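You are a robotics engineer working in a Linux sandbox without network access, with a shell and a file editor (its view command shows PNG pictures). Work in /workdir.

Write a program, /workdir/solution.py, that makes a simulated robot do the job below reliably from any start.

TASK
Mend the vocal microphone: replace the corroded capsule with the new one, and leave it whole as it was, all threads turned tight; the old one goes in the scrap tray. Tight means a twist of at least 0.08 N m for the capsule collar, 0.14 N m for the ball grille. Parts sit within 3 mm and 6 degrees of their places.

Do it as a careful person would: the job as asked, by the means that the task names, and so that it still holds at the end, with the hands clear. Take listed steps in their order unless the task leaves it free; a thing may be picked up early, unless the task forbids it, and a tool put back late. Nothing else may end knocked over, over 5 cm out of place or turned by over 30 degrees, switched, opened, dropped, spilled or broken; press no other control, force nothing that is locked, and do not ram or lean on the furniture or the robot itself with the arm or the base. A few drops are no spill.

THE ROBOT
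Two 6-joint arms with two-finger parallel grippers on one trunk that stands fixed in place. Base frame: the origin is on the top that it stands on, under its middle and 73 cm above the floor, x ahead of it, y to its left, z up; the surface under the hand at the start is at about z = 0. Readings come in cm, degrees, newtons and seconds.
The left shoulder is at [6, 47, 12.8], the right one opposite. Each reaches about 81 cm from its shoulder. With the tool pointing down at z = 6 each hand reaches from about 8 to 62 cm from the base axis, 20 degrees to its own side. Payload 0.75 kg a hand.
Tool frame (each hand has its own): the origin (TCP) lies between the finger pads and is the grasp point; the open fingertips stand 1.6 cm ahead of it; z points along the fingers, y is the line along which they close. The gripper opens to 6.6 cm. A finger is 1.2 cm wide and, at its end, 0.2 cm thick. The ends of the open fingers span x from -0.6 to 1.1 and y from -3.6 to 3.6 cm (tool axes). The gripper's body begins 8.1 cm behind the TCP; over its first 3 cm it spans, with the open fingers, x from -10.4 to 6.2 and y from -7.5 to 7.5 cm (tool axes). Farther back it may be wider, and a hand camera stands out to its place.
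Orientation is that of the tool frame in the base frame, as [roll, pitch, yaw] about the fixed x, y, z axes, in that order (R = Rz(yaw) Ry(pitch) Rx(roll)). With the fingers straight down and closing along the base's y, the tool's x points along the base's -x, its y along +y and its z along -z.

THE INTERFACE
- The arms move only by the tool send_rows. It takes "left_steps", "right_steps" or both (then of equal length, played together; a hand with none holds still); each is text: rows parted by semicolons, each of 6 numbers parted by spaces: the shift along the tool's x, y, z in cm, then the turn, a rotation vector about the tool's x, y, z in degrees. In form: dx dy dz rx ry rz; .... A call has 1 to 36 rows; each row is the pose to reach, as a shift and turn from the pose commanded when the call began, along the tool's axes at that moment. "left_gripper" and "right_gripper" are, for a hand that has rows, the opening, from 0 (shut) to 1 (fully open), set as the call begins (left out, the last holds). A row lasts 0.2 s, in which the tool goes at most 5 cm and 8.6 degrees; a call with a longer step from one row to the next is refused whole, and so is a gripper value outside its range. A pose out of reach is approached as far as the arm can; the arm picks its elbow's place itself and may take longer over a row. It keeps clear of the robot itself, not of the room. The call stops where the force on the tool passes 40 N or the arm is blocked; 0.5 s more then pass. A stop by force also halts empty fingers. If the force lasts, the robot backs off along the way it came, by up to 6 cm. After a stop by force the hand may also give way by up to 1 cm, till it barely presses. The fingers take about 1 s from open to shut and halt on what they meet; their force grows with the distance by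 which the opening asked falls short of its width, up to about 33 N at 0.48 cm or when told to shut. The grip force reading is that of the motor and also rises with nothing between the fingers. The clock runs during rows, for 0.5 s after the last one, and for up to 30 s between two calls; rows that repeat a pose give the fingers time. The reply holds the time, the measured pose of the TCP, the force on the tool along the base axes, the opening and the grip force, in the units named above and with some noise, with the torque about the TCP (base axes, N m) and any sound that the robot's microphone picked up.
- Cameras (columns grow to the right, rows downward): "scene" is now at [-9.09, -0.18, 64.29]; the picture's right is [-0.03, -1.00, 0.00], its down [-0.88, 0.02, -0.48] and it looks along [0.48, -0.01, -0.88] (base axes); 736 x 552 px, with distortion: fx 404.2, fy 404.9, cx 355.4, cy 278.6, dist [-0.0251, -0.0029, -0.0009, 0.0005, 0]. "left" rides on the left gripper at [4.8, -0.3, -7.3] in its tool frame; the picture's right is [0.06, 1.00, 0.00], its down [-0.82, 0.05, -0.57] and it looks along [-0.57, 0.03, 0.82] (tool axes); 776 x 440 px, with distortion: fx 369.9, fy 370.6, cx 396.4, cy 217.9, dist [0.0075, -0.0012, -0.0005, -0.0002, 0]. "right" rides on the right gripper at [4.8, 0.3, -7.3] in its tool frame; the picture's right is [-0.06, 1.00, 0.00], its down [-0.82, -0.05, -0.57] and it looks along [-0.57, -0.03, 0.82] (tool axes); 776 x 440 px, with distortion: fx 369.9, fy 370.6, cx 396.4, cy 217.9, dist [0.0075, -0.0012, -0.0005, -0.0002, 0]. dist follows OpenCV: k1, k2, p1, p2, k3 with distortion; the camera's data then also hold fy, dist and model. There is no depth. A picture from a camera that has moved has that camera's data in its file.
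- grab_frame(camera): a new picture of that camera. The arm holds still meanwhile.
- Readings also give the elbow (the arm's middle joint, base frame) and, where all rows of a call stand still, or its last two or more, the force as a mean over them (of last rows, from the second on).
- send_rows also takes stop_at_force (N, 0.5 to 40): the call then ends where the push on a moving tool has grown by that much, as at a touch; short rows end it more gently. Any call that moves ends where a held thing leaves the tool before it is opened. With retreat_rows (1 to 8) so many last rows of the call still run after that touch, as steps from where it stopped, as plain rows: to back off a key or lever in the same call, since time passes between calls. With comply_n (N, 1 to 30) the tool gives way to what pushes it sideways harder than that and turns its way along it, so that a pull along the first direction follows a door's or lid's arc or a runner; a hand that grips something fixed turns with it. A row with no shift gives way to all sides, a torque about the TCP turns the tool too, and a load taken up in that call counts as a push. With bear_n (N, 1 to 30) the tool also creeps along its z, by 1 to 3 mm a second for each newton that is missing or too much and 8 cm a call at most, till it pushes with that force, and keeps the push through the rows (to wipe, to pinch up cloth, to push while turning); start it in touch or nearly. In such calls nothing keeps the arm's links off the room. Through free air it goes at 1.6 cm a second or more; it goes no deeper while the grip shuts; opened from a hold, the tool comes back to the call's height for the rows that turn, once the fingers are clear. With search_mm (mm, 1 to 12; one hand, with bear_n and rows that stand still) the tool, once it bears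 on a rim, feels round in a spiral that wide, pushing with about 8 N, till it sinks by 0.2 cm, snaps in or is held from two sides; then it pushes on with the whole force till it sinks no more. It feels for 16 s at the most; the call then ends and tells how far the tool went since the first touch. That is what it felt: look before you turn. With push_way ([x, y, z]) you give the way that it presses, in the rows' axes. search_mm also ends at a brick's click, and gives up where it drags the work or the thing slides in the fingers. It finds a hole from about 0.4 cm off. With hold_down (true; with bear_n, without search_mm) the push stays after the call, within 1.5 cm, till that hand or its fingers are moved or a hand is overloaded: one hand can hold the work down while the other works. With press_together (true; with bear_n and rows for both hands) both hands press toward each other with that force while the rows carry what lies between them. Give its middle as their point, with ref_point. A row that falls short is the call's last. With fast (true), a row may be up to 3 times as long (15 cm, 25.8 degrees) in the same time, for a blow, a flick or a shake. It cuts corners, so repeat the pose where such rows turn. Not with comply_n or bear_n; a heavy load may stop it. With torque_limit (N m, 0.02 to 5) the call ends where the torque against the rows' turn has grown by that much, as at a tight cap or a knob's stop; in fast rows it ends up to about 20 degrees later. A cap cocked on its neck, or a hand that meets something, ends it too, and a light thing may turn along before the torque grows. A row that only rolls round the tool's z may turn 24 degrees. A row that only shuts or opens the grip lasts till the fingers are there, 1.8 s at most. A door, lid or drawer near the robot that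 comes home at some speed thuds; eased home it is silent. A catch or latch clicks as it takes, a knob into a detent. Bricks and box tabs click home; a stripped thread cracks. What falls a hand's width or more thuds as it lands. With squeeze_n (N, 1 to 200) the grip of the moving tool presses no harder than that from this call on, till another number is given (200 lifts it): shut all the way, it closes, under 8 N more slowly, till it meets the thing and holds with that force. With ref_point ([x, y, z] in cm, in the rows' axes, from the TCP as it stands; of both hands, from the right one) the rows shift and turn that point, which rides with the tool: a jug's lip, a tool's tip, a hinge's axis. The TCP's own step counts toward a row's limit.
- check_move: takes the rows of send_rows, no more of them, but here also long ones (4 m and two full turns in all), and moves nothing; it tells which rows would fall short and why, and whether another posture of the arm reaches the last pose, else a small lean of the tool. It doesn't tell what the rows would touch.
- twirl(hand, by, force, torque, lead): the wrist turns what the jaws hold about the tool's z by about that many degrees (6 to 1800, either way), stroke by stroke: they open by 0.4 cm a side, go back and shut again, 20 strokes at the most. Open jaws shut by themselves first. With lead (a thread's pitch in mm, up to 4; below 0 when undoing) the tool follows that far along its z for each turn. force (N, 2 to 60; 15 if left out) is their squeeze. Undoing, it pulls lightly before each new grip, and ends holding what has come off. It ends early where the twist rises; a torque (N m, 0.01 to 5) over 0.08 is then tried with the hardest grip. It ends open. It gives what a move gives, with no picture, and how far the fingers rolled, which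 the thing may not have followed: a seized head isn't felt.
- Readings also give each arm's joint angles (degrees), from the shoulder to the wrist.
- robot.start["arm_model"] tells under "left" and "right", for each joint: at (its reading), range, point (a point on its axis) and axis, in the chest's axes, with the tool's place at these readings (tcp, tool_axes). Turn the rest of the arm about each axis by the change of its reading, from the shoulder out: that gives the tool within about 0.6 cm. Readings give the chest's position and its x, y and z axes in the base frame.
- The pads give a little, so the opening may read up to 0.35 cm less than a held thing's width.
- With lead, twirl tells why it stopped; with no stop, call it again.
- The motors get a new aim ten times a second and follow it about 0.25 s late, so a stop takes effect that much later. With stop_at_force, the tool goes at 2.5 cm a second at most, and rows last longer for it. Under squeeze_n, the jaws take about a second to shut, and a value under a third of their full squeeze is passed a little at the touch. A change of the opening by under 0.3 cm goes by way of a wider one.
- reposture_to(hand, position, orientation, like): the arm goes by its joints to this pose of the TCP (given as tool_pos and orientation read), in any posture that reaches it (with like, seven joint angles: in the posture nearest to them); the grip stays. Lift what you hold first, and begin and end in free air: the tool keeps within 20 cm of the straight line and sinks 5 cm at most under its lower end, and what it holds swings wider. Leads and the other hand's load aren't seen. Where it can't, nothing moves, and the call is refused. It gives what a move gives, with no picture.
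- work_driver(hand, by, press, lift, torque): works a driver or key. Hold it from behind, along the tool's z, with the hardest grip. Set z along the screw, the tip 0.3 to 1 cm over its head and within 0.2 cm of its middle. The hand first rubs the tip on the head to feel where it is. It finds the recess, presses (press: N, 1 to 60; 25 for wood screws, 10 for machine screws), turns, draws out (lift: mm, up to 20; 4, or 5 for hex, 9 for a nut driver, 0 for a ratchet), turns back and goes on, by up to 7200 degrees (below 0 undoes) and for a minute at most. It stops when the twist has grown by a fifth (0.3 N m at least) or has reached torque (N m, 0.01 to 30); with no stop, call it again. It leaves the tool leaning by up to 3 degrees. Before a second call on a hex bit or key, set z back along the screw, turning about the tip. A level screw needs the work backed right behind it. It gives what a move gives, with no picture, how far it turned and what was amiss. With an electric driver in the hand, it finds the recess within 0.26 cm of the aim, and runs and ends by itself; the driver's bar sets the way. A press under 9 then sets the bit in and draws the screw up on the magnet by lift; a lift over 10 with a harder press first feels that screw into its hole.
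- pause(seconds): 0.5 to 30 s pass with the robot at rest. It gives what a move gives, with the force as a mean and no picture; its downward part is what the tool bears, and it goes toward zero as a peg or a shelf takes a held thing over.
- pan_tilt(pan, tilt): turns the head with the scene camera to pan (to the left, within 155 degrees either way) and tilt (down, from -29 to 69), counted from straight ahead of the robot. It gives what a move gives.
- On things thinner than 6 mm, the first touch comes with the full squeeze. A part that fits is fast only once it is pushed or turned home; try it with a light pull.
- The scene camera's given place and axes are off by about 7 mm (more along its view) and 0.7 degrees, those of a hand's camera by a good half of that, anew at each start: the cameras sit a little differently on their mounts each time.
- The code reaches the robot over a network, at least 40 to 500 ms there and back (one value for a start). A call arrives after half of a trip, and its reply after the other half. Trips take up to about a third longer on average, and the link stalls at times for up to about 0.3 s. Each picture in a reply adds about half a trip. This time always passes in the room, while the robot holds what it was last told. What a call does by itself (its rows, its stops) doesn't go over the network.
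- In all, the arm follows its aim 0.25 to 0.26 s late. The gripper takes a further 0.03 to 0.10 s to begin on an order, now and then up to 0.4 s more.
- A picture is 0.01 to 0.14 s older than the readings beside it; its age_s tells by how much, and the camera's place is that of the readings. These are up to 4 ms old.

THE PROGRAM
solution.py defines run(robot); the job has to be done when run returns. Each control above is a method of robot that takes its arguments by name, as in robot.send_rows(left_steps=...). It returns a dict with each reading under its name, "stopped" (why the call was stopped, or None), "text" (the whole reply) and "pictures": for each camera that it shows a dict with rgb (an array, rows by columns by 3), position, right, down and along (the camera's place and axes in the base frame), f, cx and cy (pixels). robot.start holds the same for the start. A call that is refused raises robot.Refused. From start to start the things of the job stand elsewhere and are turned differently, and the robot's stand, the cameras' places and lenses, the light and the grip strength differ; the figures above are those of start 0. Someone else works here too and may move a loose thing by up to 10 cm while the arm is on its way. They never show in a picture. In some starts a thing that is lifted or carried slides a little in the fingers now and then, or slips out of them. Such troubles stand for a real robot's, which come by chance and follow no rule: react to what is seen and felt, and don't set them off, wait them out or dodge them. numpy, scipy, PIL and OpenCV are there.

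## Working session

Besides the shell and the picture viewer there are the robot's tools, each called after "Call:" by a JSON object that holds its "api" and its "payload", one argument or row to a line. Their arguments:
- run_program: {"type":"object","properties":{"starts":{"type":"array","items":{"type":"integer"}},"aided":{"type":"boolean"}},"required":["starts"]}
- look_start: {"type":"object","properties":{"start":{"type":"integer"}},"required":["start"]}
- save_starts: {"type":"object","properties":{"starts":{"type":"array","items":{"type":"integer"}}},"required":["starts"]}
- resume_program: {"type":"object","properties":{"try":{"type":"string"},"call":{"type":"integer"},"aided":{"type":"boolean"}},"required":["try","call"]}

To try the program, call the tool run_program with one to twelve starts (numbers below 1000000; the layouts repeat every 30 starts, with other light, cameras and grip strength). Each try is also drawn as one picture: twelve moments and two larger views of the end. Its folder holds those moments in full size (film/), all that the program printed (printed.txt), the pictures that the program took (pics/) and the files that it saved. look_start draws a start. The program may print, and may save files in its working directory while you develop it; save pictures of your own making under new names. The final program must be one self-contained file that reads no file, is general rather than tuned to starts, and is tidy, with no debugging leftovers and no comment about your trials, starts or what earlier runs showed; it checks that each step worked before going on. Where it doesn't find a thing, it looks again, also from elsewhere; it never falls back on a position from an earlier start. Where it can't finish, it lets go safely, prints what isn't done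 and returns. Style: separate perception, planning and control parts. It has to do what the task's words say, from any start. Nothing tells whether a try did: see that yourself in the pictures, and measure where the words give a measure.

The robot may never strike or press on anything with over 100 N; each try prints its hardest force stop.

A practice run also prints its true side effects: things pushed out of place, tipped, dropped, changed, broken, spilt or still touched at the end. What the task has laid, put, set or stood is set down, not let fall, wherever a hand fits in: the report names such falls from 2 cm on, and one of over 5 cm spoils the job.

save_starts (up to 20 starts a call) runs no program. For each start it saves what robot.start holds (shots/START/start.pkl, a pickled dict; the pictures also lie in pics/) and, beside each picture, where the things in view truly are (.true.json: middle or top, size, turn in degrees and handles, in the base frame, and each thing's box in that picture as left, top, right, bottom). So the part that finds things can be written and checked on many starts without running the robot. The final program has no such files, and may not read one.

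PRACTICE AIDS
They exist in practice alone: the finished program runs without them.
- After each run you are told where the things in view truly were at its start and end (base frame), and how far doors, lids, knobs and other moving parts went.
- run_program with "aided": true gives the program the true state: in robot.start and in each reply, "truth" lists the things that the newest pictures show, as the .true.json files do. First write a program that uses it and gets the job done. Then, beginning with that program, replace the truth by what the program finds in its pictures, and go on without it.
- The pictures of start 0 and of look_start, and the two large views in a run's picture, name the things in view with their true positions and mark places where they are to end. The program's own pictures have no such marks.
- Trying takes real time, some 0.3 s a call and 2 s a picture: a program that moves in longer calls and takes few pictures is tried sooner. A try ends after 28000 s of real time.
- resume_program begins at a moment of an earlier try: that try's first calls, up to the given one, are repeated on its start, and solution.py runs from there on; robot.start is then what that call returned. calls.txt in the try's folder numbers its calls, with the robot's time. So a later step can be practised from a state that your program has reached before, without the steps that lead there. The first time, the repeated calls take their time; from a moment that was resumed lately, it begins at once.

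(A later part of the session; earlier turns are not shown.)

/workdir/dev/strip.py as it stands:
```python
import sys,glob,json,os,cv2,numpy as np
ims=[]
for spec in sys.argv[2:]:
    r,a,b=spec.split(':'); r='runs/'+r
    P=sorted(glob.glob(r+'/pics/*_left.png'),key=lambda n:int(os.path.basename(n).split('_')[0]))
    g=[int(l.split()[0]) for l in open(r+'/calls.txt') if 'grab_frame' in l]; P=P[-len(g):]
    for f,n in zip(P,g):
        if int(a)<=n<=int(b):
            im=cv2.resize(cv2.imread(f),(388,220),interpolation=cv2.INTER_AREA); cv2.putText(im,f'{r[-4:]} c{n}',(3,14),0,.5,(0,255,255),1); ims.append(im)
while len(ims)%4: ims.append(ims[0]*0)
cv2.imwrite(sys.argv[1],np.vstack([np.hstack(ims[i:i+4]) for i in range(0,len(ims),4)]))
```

View /workdir/dev/v.png

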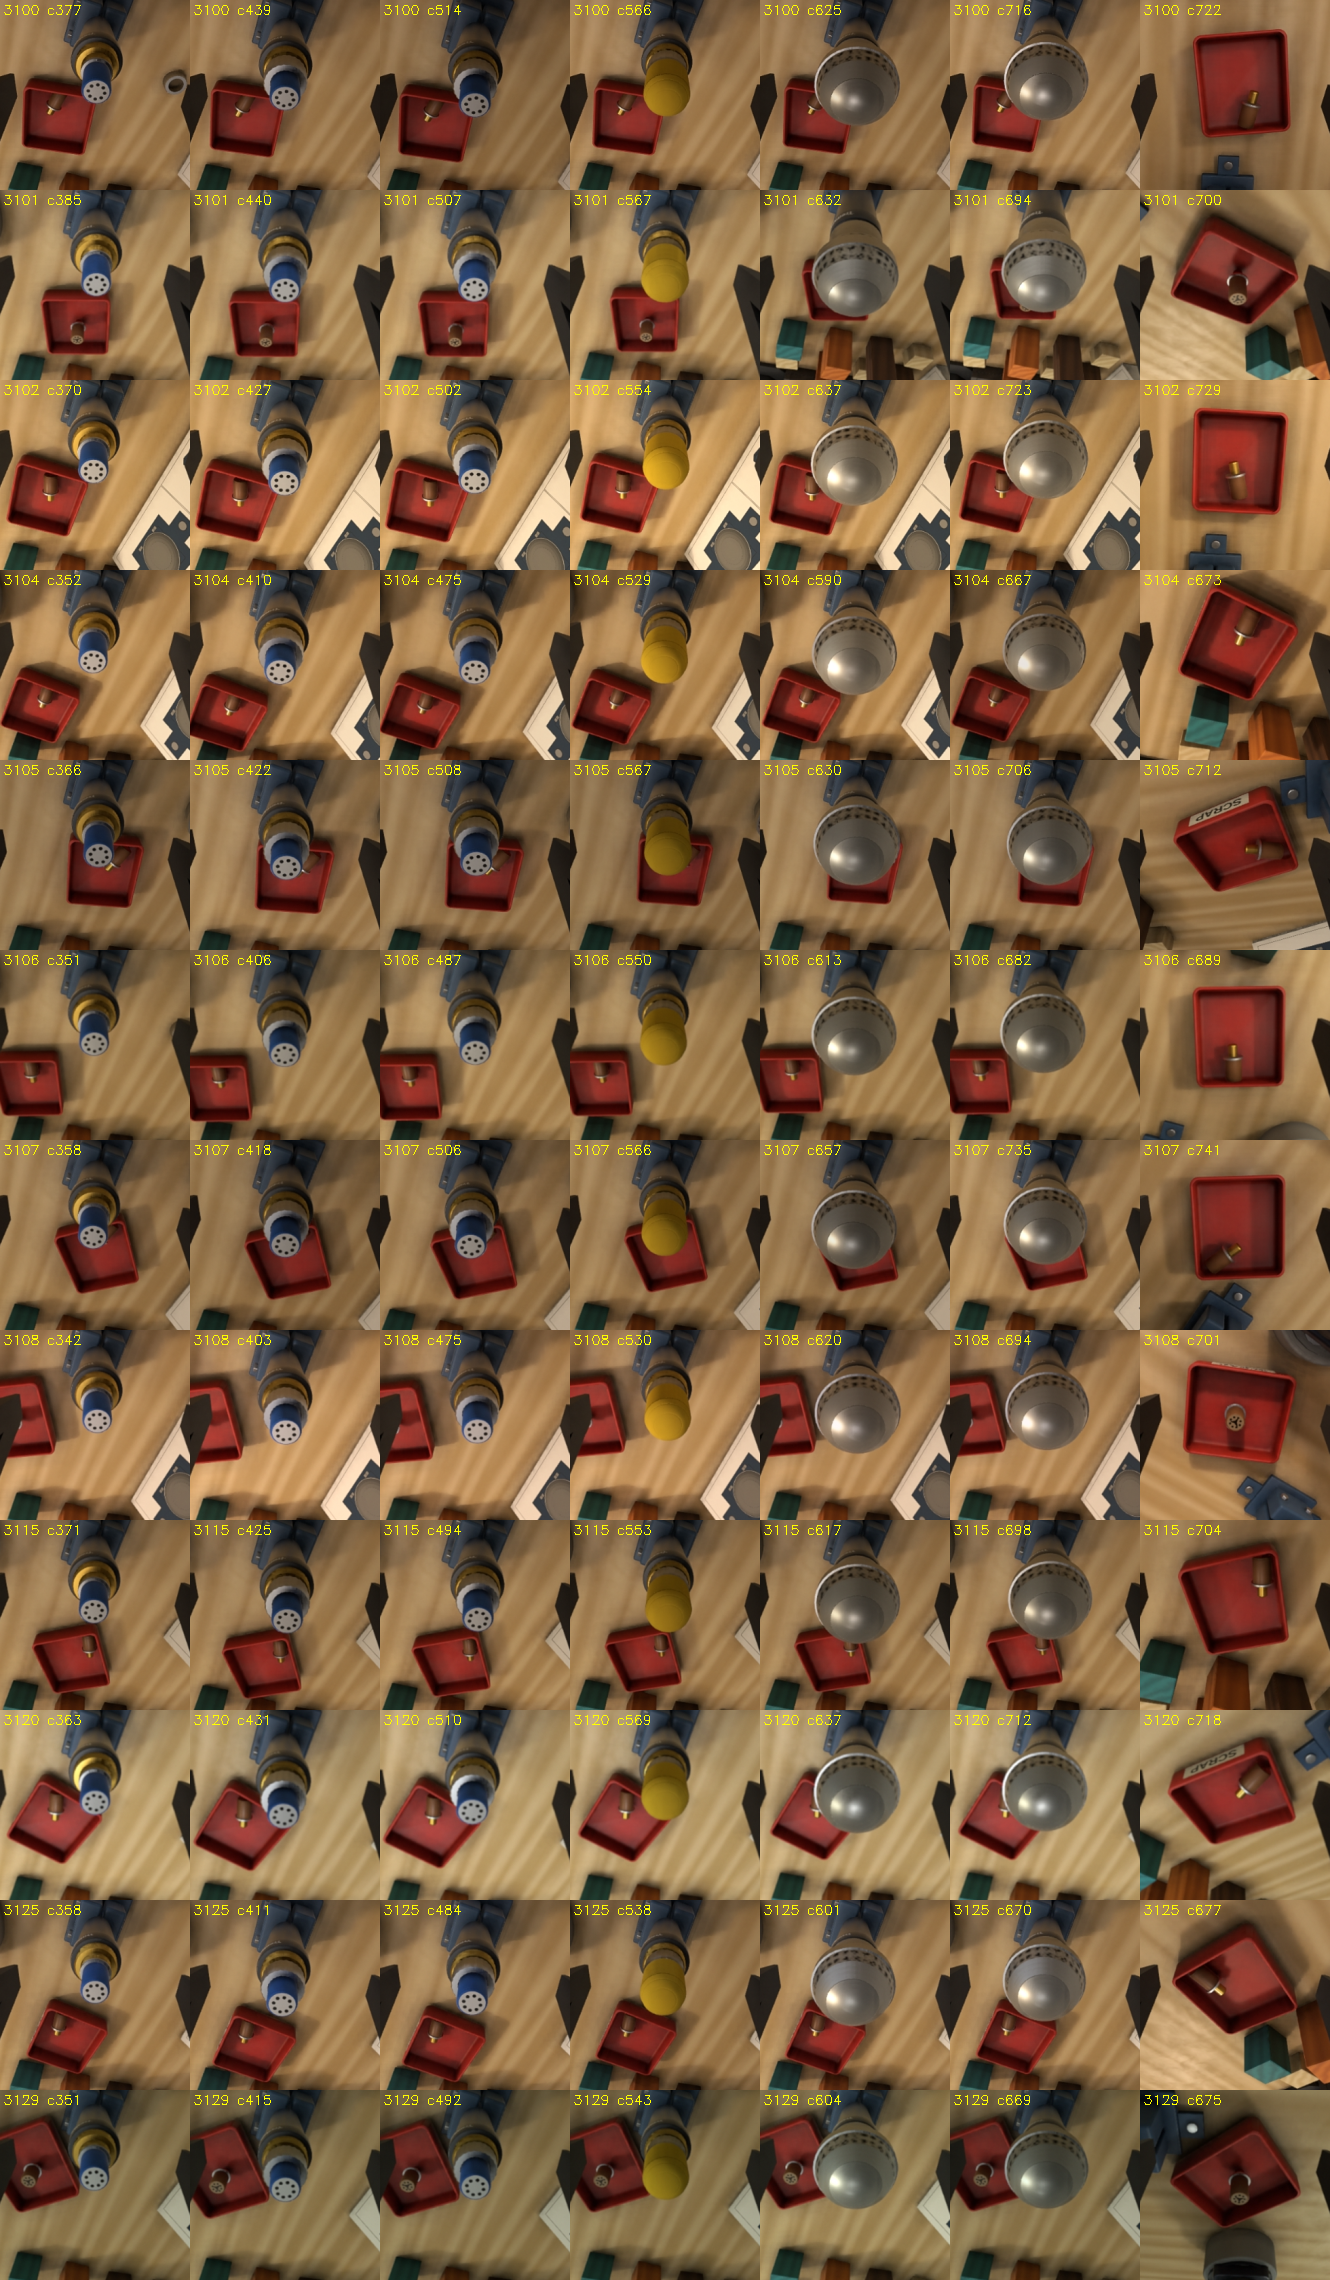

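View /workdir/runs/057_start83102/film.png

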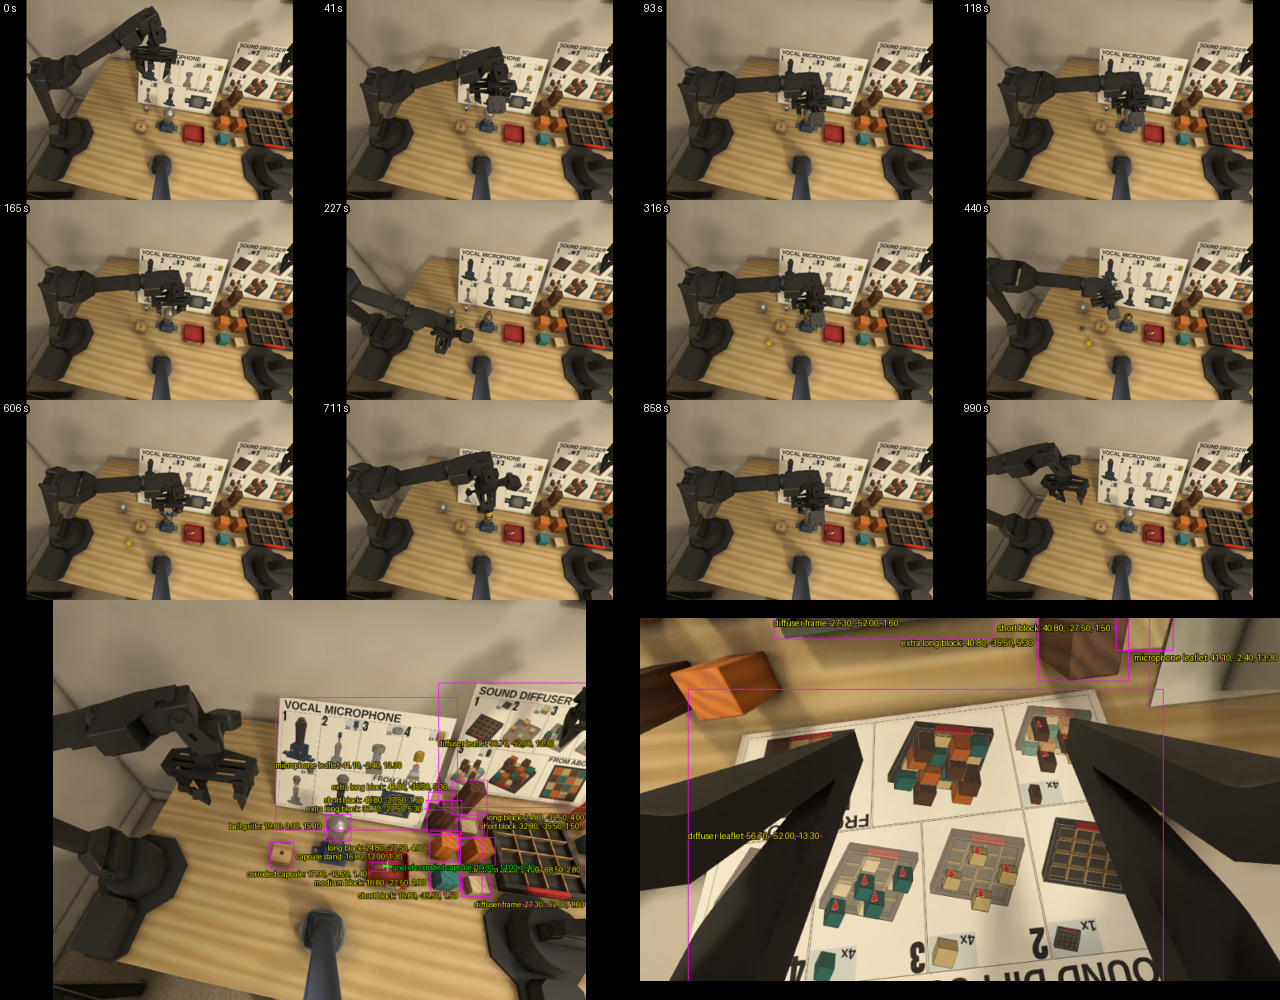

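Call:
{"api": "run_program", "payload": {
  "starts": [83109,83110,83111,83113,83114,83124],
  "aided": false
}}

```text
start 83109: the program ran to its end; ended at 910 s after 682 calls; force stops 0; side effects: none; picture: runs/058_start83109/film.png
truly, at the start (base frame, cm): new capsule middle [18.0, 25.7, 2.0], turned -86.0 degrees; ball grille middle [14.8, 5.0, 15.1], turned -90.0 degrees; scrap tray top [14.3, -9.2, 0.4], turned -84.0 degrees; diffuser leaflet middle [51.7, -47.0, 13.3], turned -90.0 degrees; extra long block middle [35.8, -30.5, 5.3], turned -91.0 degrees; microphone leaflet middle [41.1, 8.3, 13.3], turned -87.0 degrees; diffuser frame middle [22.3, -47.0, 1.6], turned -90.0 degrees; short block middle [27.8, -30.5, 1.5], turned -91.0 degrees; long block middle [19.8, -30.5, 4.0], turned -83.0 degrees; extra long block middle [27.8, -22.5, 5.3], turned -85.0 degrees; medium block middle [19.8, -63.5, 2.8], turned -99.0 degrees; short block middle [35.8, -22.5, 1.5], turned -94.0 degrees; capsule stand middle [11.8, 18.0, 1.3], turned -90.0 degrees; long block middle [19.8, -22.5, 4.0], turned -94.0 degrees; short block middle [11.8, -30.5, 1.5], turned -83.0 degrees
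truly, at the end (base frame, cm): ball grille middle [14.8, 5.0, 15.1], turned -57.0 degrees; corroded capsule middle [13.2, -6.7, 1.4], turned -179.0 degrees; scrap tray top [14.3, -9.3, 0.4], turned -84.0 degrees; diffuser leaflet middle [51.7, -47.0, 13.3], turned -90.0 degrees; capsule stand middle [11.8, 18.0, 1.3], turned -90.0 degrees; extra long block middle [35.8, -30.5, 5.3], turned -91.0 degrees; microphone leaflet middle [41.1, 8.3, 13.3], turned -87.0 degrees; diffuser frame middle [22.3, -47.0, 1.6], turned -90.0 degrees; short block middle [27.8, -30.5, 1.5], turned -91.0 degrees; long block middle [19.8, -30.5, 4.0], turned -83.0 degrees; extra long block middle [27.8, -22.5, 5.3], turned -85.0 degrees; medium block middle [19.8, -63.5, 2.8], turned -99.0 degrees; short block middle [35.8, -22.5, 1.5], turned -94.0 degrees; scrap tray middle [14.3, -9.3, 1.4], turned -84.0 degrees; long block middle [19.8, -22.5, 4.0], turned -94.0 degrees; short block middle [11.8, -30.5, 1.5], turned -83.0 degrees
Setback: the capsule collar isn't in the fingers
The capsule collar is turned tight with 0.38 N m.
The ball grille is turned tight with 0.70 N m.
The microphone is mended and the corroded capsule is in the scrap tray.

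start 83110: the program ran to its end; ended at 1036 s after 705 calls; force stops 0; side effects: none; picture: runs/058_start83110/film.png
truly, at the start (base frame, cm): new capsule middle [27.1, 7.6, 2.0], turned 25.0 degrees; ball grille middle [19.8, 0.0, 15.1], turned -90.0 degrees; scrap tray top [23.1, -12.6, 0.4], turned 138.0 degrees; extra long block middle [40.8, -35.5, 5.3], turned -91.0 degrees; diffuser leaflet middle [56.7, -52.0, 13.3], turned -90.0 degrees; microphone leaflet middle [45.1, -1.8, 13.3], turned -89.0 degrees; capsule stand middle [16.8, 13.0, 1.3], turned -90.0 degrees; short block middle [32.8, -35.5, 1.5], turned -91.0 degrees; diffuser frame middle [27.3, -52.0, 1.6], turned -90.0 degrees; long block middle [24.8, -35.5, 4.0], turned -83.0 degrees; extra long block middle [32.8, -27.5, 5.3], turned -85.0 degrees; short block middle [40.8, -27.5, 1.5], turned -94.0 degrees; long block middle [24.8, -27.5, 4.0], turned -94.0 degrees; scrap tray middle [23.1, -12.6, 1.4], turned 138.0 degrees; short block middle [16.8, -35.5, 1.5], turned -83.0 degrees; medium block middle [16.8, -27.5, 2.8], turned -88.0 degrees
truly, at the end (base frame, cm): ball grille middle [19.8, 0.0, 15.1], turned 91.0 degrees; corroded capsule middle [23.6, -9.3, 1.4], turned 35.0 degrees; scrap tray top [23.1, -12.8, 0.4], turned 138.0 degrees; capsule stand middle [16.8, 13.0, 1.3], turned -90.0 degrees; extra long block middle [40.8, -35.5, 5.3], turned -91.0 degrees; diffuser leaflet middle [56.7, -52.0, 13.3], turned -90.0 degrees; short block middle [32.8, -35.5, 1.5], turned -91.0 degrees; diffuser frame middle [27.3, -52.0, 1.6], turned -90.0 degrees; long block middle [24.8, -35.5, 4.0], turned -83.0 degrees; extra long block middle [32.8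, -27.5, 5.3], turned -85.0 degrees; short block middle [40.8, -27.5, 1.5], turned -94.0 degrees; long block middle [24.8, -27.5, 4.0], turned -94.0 degrees; short block middle [16.8, -35.5, 1.5], turned -83.0 degrees; medium block middle [16.8, -27.5, 2.8], turned -88.0 degrees; microphone leaflet middle [45.1, -1.8, 13.3], turned -89.0 degrees; scrap tray middle [23.1, -12.8, 1.4], turned 138.0 degrees
The capsule collar is turned tight with 0.36 N m.
The ball grille is turned tight with 0.44 N m.
The microphone is mended and the corroded capsule is in the scrap tray.

start 83111: the program ran to its end; ended at 956 s after 707 calls; force stops 0; side effects: none; picture: runs/058_start83111/film.png
truly, at the start (base frame, cm): new capsule middle [20.0, 28.4, 2.0], turned -58.0 degrees; ball grille middle [19.8, 10.0, 15.1], turned -90.0 degrees; diffuser leaflet middle [56.7, -42.0, 13.3], turned -90.0 degrees; diffuser frame middle [27.3, -42.0, 1.6], turned -90.0 degrees; extra long block middle [40.8, -25.5, 5.3], turned -91.0 degrees; medium block middle [24.8, -58.5, 2.8], turned -99.0 degrees; short block middle [32.8, -25.5, 1.5], turned -91.0 degrees; long block middle [24.8, -25.5, 4.0], turned -83.0 degrees; extra long block middle [32.8, -17.5, 5.3], turned -85.0 degrees; microphone leaflet middle [47.3, 18.7, 13.3], turned -84.0 degrees; capsule stand middle [16.8, 23.0, 1.3], turned -90.0 degrees; short block middle [40.8, -17.5, 1.5], turned -94.0 degrees; long block middle [24.8, -17.5, 4.0], turned -94.0 degrees; short block middle [16.8, -25.5, 1.5], turned -83.0 degrees
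truly, at the end (base frame, cm): ball grille middle [19.8, 10.0, 15.1], turned -1.0 degrees; corroded capsule middle [28.5, 10.5, 2.4], turned -60.0 degrees; scrap tray top [28.5, 10.7, 0.4], turned 89.0 degrees; capsule stand middle [16.8, 23.0, 1.3], turned -90.0 degrees; diffuser leaflet middle [56.7, -42.0, 13.3], turned -90.0 degrees; scrap tray middle [28.5, 10.7, 1.4], turned 89.0 degrees; diffuser frame middle [27.3, -42.0, 1.6], turned -90.0 degrees; extra long block middle [40.8, -25.5, 5.3], turned -91.0 degrees; medium block middle [24.8, -58.5, 2.8], turned -99.0 degrees; microphone leaflet middle [47.3, 18.7, 13.3], turned -84.0 degrees; short block middle [32.8, -25.5, 1.5], turned -91.0 degrees; long block middle [24.8, -25.5, 4.0], turned -83.0 degrees; extra long block middle [32.8, -17.5, 5.3], turned -85.0 degrees; short block middle [40.8, -17.5, 1.5], turned -94.0 degrees; long block middle [24.8, -17.5, 4.0], turned -94.0 degrees; short block middle [16.8, -25.5, 1.5], turned -83.0 degrees
The capsule collar is turned tight with 0.46 N m.
The ball grille is turned tight with 0.62 N m.
The microphone is mended and the corroded capsule is in the scrap tray.

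start 83113: the program ran to its end; ended at 1006 s after 681 calls; force stops 0; side effects: none; picture: runs/058_start83113/film.png
truly, at the start (base frame, cm): new capsule middle [27.4, 10.5, 2.0], turned -162.0 degrees; ball grille middle [19.8, 0.0, 15.1], turned -90.0 degrees; scrap tray top [18.8, -12.5, 0.4], turned -81.0 degrees; extra long block middle [40.8, -35.5, 5.3], turned -91.0 degrees; diffuser leaflet middle [56.7, -52.0, 13.3], turned -90.0 degrees; microphone leaflet middle [44.7, -1.0, 13.3], turned -95.0 degrees; capsule stand middle [16.8, 13.0, 1.3], turned -90.0 degrees; short block middle [32.8, -35.5, 1.5], turned -91.0 degrees; diffuser frame middle [27.3, -52.0, 1.6], turned -90.0 degrees; long block middle [24.8, -35.5, 4.0], turned -83.0 degrees; extra long block middle [32.8, -27.5, 5.3], turned -85.0 degrees; short block middle [40.8, -27.5, 1.5], turned -94.0 degrees; long block middle [24.8, -27.5, 4.0], turned -94.0 degrees; medium block middle [24.8, -68.5, 2.8], turned -99.0 degrees; scrap tray middle [18.8, -12.5, 1.4], turned -81.0 degrees; short block middle [16.8, -35.5, 1.5], turned -83.0 degrees
truly, at the end (base frame, cm): ball grille middle [19.8, 0.0, 15.1], turned -12.0 degrees; corroded capsule middle [18.5, -10.1, 1.4], turned 141.0 degrees; scrap tray top [18.8, -12.7, 0.4], turned -81.0 degrees; capsule stand middle [16.8, 13.0, 1.3], turned -90.0 degrees; extra long block middle [40.8, -35.5, 5.3], turned -91.0 degrees; diffuser leaflet middle [56.7, -52.0, 13.3], turned -90.0 degrees; short block middle [32.8, -35.5, 1.5], turned -91.0 degrees; diffuser frame middle [27.3, -52.0, 1.6], turned -90.0 degrees; long block middle [24.8, -35.5, 4.0], turned -83.0 degrees; extra long block middle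 [32.8, -27.5, 5.3], turned -85.0 degrees; short block middle [40.8, -27.5, 1.5], turned -94.0 degrees; long block middle [24.8, -27.5, 4.0], turned -94.0 degrees; medium block middle [24.8, -68.5, 2.8], turned -99.0 degrees; short block middle [16.8, -35.5, 1.5], turned -83.0 degrees; microphone leaflet middle [44.7, -1.0, 13.3], turned -95.0 degrees; medium block middle [16.8, -27.5, 2.8], turned -88.0 degrees
The capsule collar is turned tight with 0.35 N m.
The ball grille is turned tight with 0.66 N m.
The microphone is mended and the corroded capsule is in the scrap tray.

start 83114: the program ran to its end; ended at 1091 s after 699 calls; force stops 0; side effects: none; picture: runs/058_start83114/film.png
truly, at the start (base frame, cm): new capsule middle [9.4, 25.0, 2.0], turned 157.0 degrees; ball grille middle [14.8, 5.0, 15.1], turned -90.0 degrees; diffuser leaflet middle [51.7, -47.0, 13.3], turned -90.0 degrees; extra long block middle [35.8, -30.5, 5.3], turned -91.0 degrees; diffuser frame middle [22.3, -47.0, 1.6], turned -90.0 degrees; microphone leaflet middle [48.0, 12.9, 13.3], turned -79.0 degrees; short block middle [27.8, -30.5, 1.5], turned -91.0 degrees; long block middle [19.8, -30.5, 4.0], turned -83.0 degrees; extra long block middle [27.8, -22.5, 5.3], turned -85.0 degrees; short block middle [35.8, -22.5, 1.5], turned -94.0 degrees; capsule stand middle [11.8, 18.0, 1.3], turned -90.0 degrees; long block middle [19.8, -22.5, 4.0], turned -94.0 degrees; short block middle [11.8, -30.5, 1.5], turned -83.0 degrees; scrap tray middle [24.6, 3.0, 1.4], turned -37.0 degrees
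truly, at the end (base frame, cm): ball grille middle [14.8, 5.0, 15.1], turned -41.0 degrees; corroded capsule middle [24.6, 2.8, 2.4], turned -74.0 degrees; scrap tray top [24.6, 3.1, 0.4], turned -37.0 degrees; diffuser leaflet middle [51.7, -47.0, 13.3], turned -90.0 degrees; capsule stand middle [11.8, 18.0, 1.3], turned -90.0 degrees; extra long block middle [35.8, -30.5, 5.3], turned -91.0 degrees; scrap tray middle [24.6, 3.1, 1.4], turned -37.0 degrees; diffuser frame middle [22.3, -47.0, 1.6], turned -90.0 degrees; short block middle [27.8, -30.5, 1.5], turned -91.0 degrees; microphone leaflet middle [48.0, 12.9, 13.3], turned -79.0 degrees; long block middle [19.8, -30.5, 4.0], turned -83.0 degrees; extra long block middle [27.8, -22.5, 5.3], turned -85.0 degrees; short block middle [35.8, -22.5, 1.5], turned -94.0 degrees; long block middle [19.8, -22.5, 4.0], turned -94.0 degrees; short block middle [11.8, -30.5, 1.5], turned -83.0 degrees
The capsule collar is turned tight with 0.34 N m.
The ball grille is turned tight with 0.46 N m.
The microphone is mended and the corroded capsule is in the scrap tray.

start 83124: the program ran to its end; ended at 945 s after 746 calls; force stops 0; side effects: none; picture: runs/058_start83124/film.png
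truly, at the start (base frame, cm): new capsule middle [27.1, 11.2, 2.0], turned 70.0 degrees; ball grille middle [19.8, 0.0, 15.1], turned -90.0 degrees; scrap tray top [25.5, -13.3, 0.4], turned -63.0 degrees; extra long block middle [40.8, -35.5, 5.3], turned -91.0 degrees; diffuser leaflet middle [56.7, -52.0, 13.3], turned -90.0 degrees; capsule stand middle [16.8, 13.0, 1.3], turned -90.0 degrees; short block middle [32.8, -35.5, 1.5], turned -91.0 degrees; diffuser frame middle [27.3, -52.0, 1.6], turned -90.0 degrees; microphone leaflet middle [48.8, 7.0, 13.3], turned -91.0 degrees; long block middle [24.8, -35.5, 4.0], turned -83.0 degrees; extra long block middle [32.8, -27.5, 5.3], turned -85.0 degrees; short block middle [40.8, -27.5, 1.5], turned -94.0 degrees; long block middle [24.8, -27.5, 4.0], turned -94.0 degrees; medium block middle [24.8, -68.5, 2.8], turned -99.0 degrees; short block middle [16.8, -35.5, 1.5], turned -83.0 degrees; scrap tray middle [25.5, -13.3, 1.4], turned -63.0 degrees
truly, at the end (base frame, cm): ball grille middle [19.8, 0.0, 15.1], turned -132.0 degrees; corroded capsule middle [25.5, -11.2, 1.4], turned 157.0 degrees; scrap tray top [25.5, -13.3, 0.4], turned -63.0 degrees; capsule stand middle [16.8, 13.0, 1.3], turned -90.0 degrees; extra long block middle [40.8, -35.5, 5.3], turned -91.0 degrees; diffuser leaflet middle [56.7, -52.0, 13.3], turned -90.0 degrees; short block middle [32.8, -35.5, 1.5], turned -91.0 degrees; diffuser frame middle [27.3, -52.0, 1.6], turned -90.0 degrees; long block middle [24.8, -35.5, 4.0], turned -83.0 degrees; extra long block middle [32.8, -27.5, 5.3], turned -85.0 degrees; short block middle [40.8, -27.5, 1.5], turned -94.0 degrees; long block middle [24.8, -27.5, 4.0], turned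 -94.0 degrees; medium block middle [24.8, -68.5, 2.8], turned -99.0 degrees; short block middle [16.8, -35.5, 1.5], turned -83.0 degrees; microphone leaflet middle [48.8, 7.0, 13.3], turned -91.0 degrees; medium block middle [16.8, -27.5, 2.8], turned -88.0 degrees
The capsule collar is turned tight with 0.41 N m.
The ball grille is turned tight with 0.53 N m.
The microphone is mended and the corroded capsule is in the scrap tray.
```

```bash
cd /workdir && python3 dev/sheet.py dev/v.png runs/058_start* && python3 dev/strip.py dev/w.png 058_start83109:170:480 && cmp solution.py runs/058_start83109/solution.py && echo same; grep -n -i -e pause -e "thud" runs/058_start83109/calls.txt
```

```text
same
235:235 323.8 s pause
```

View /workdir/dev/v.png

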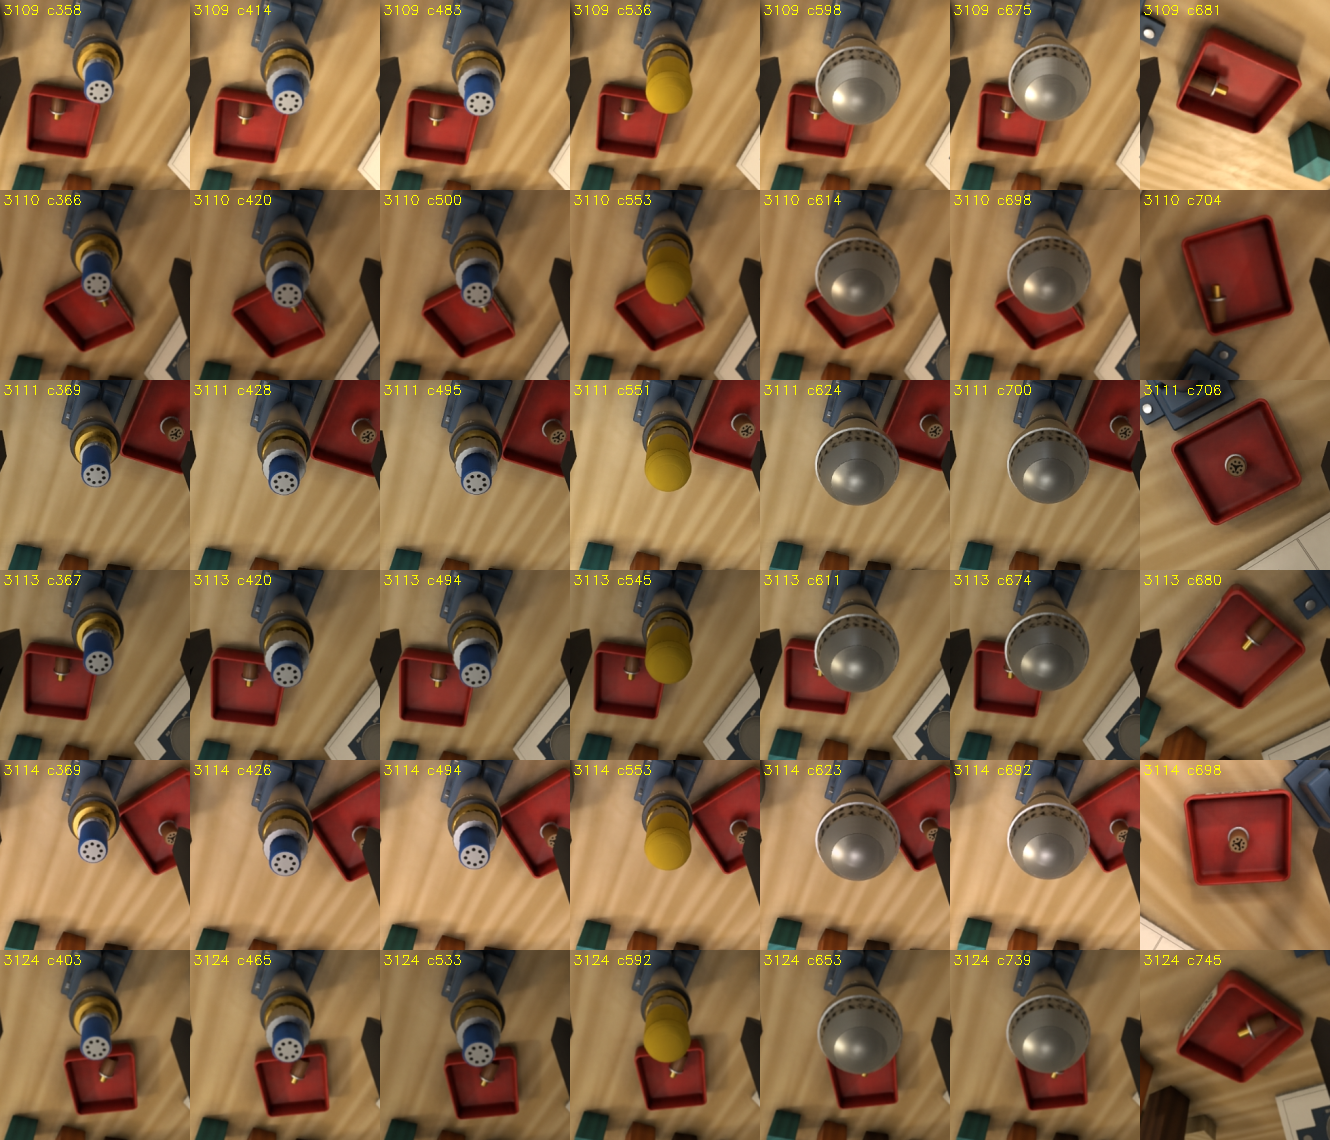

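View /workdir/dev/w.png

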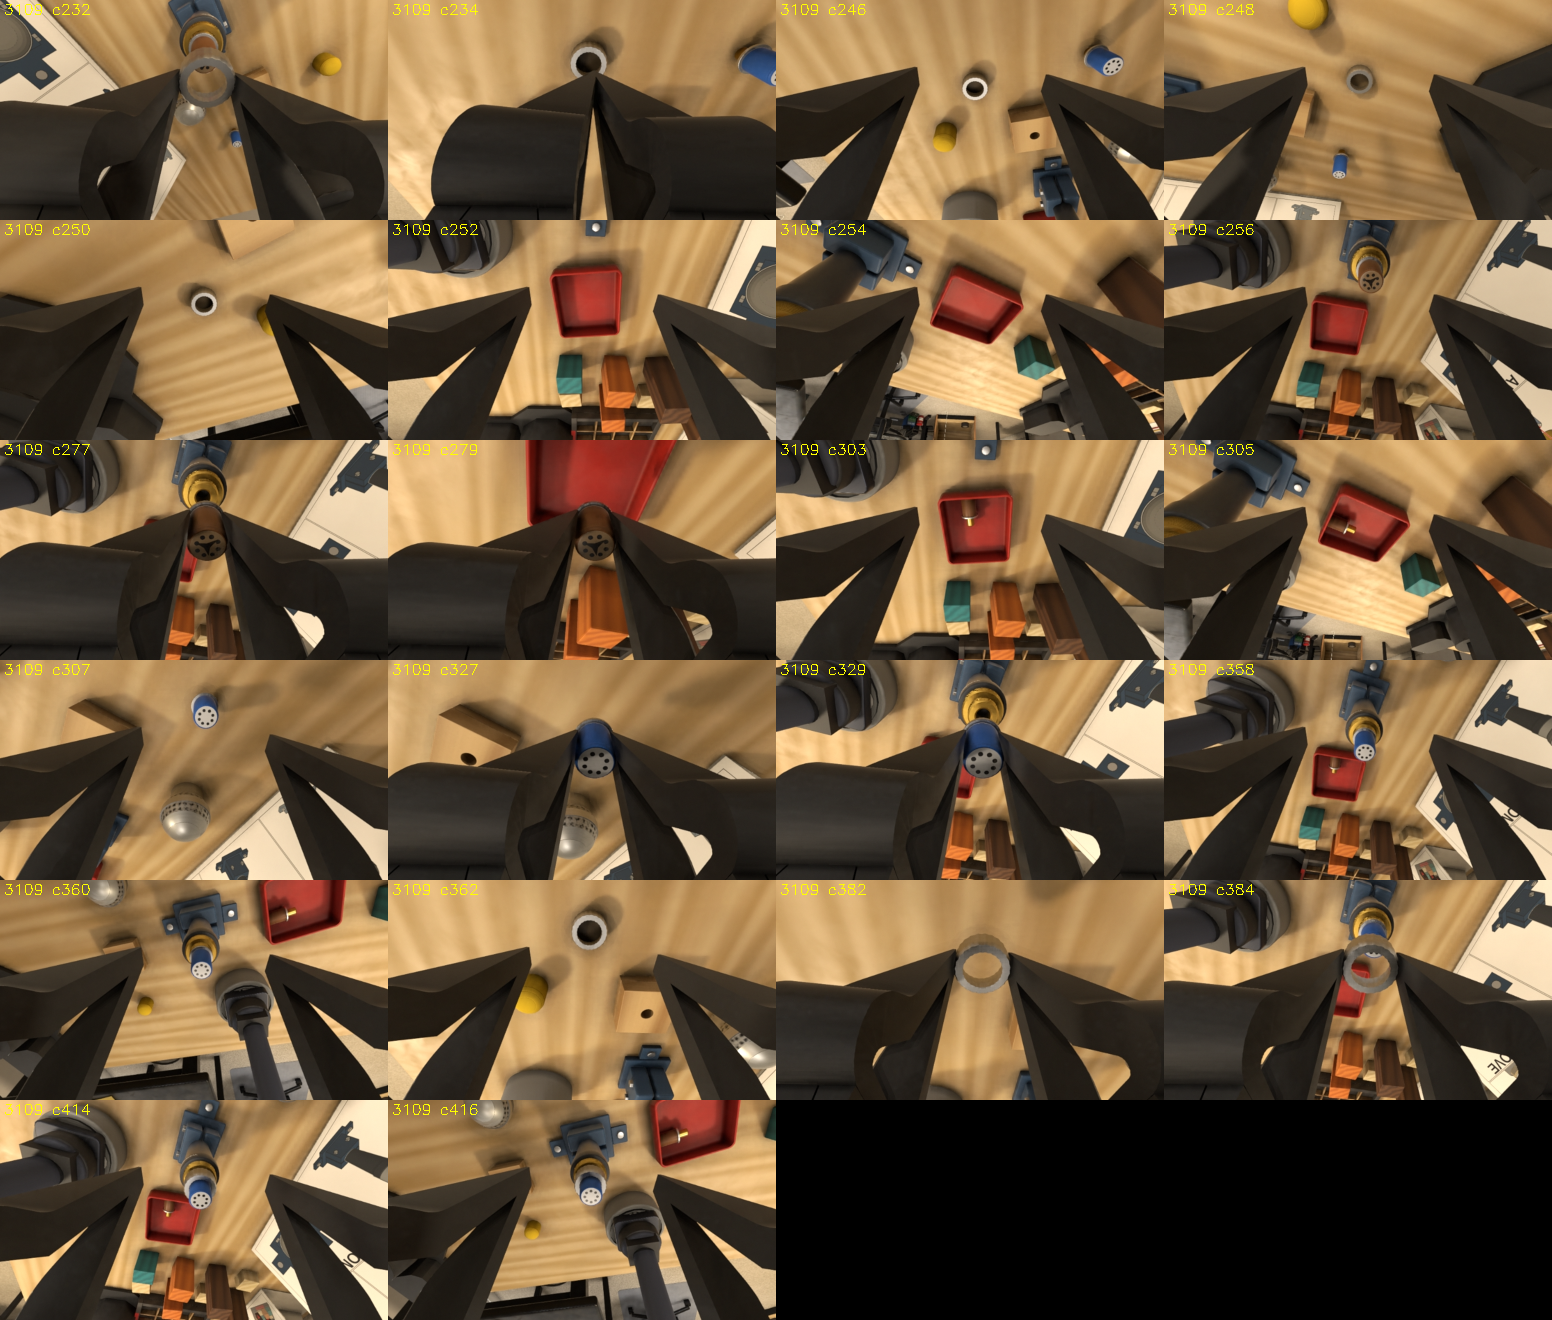

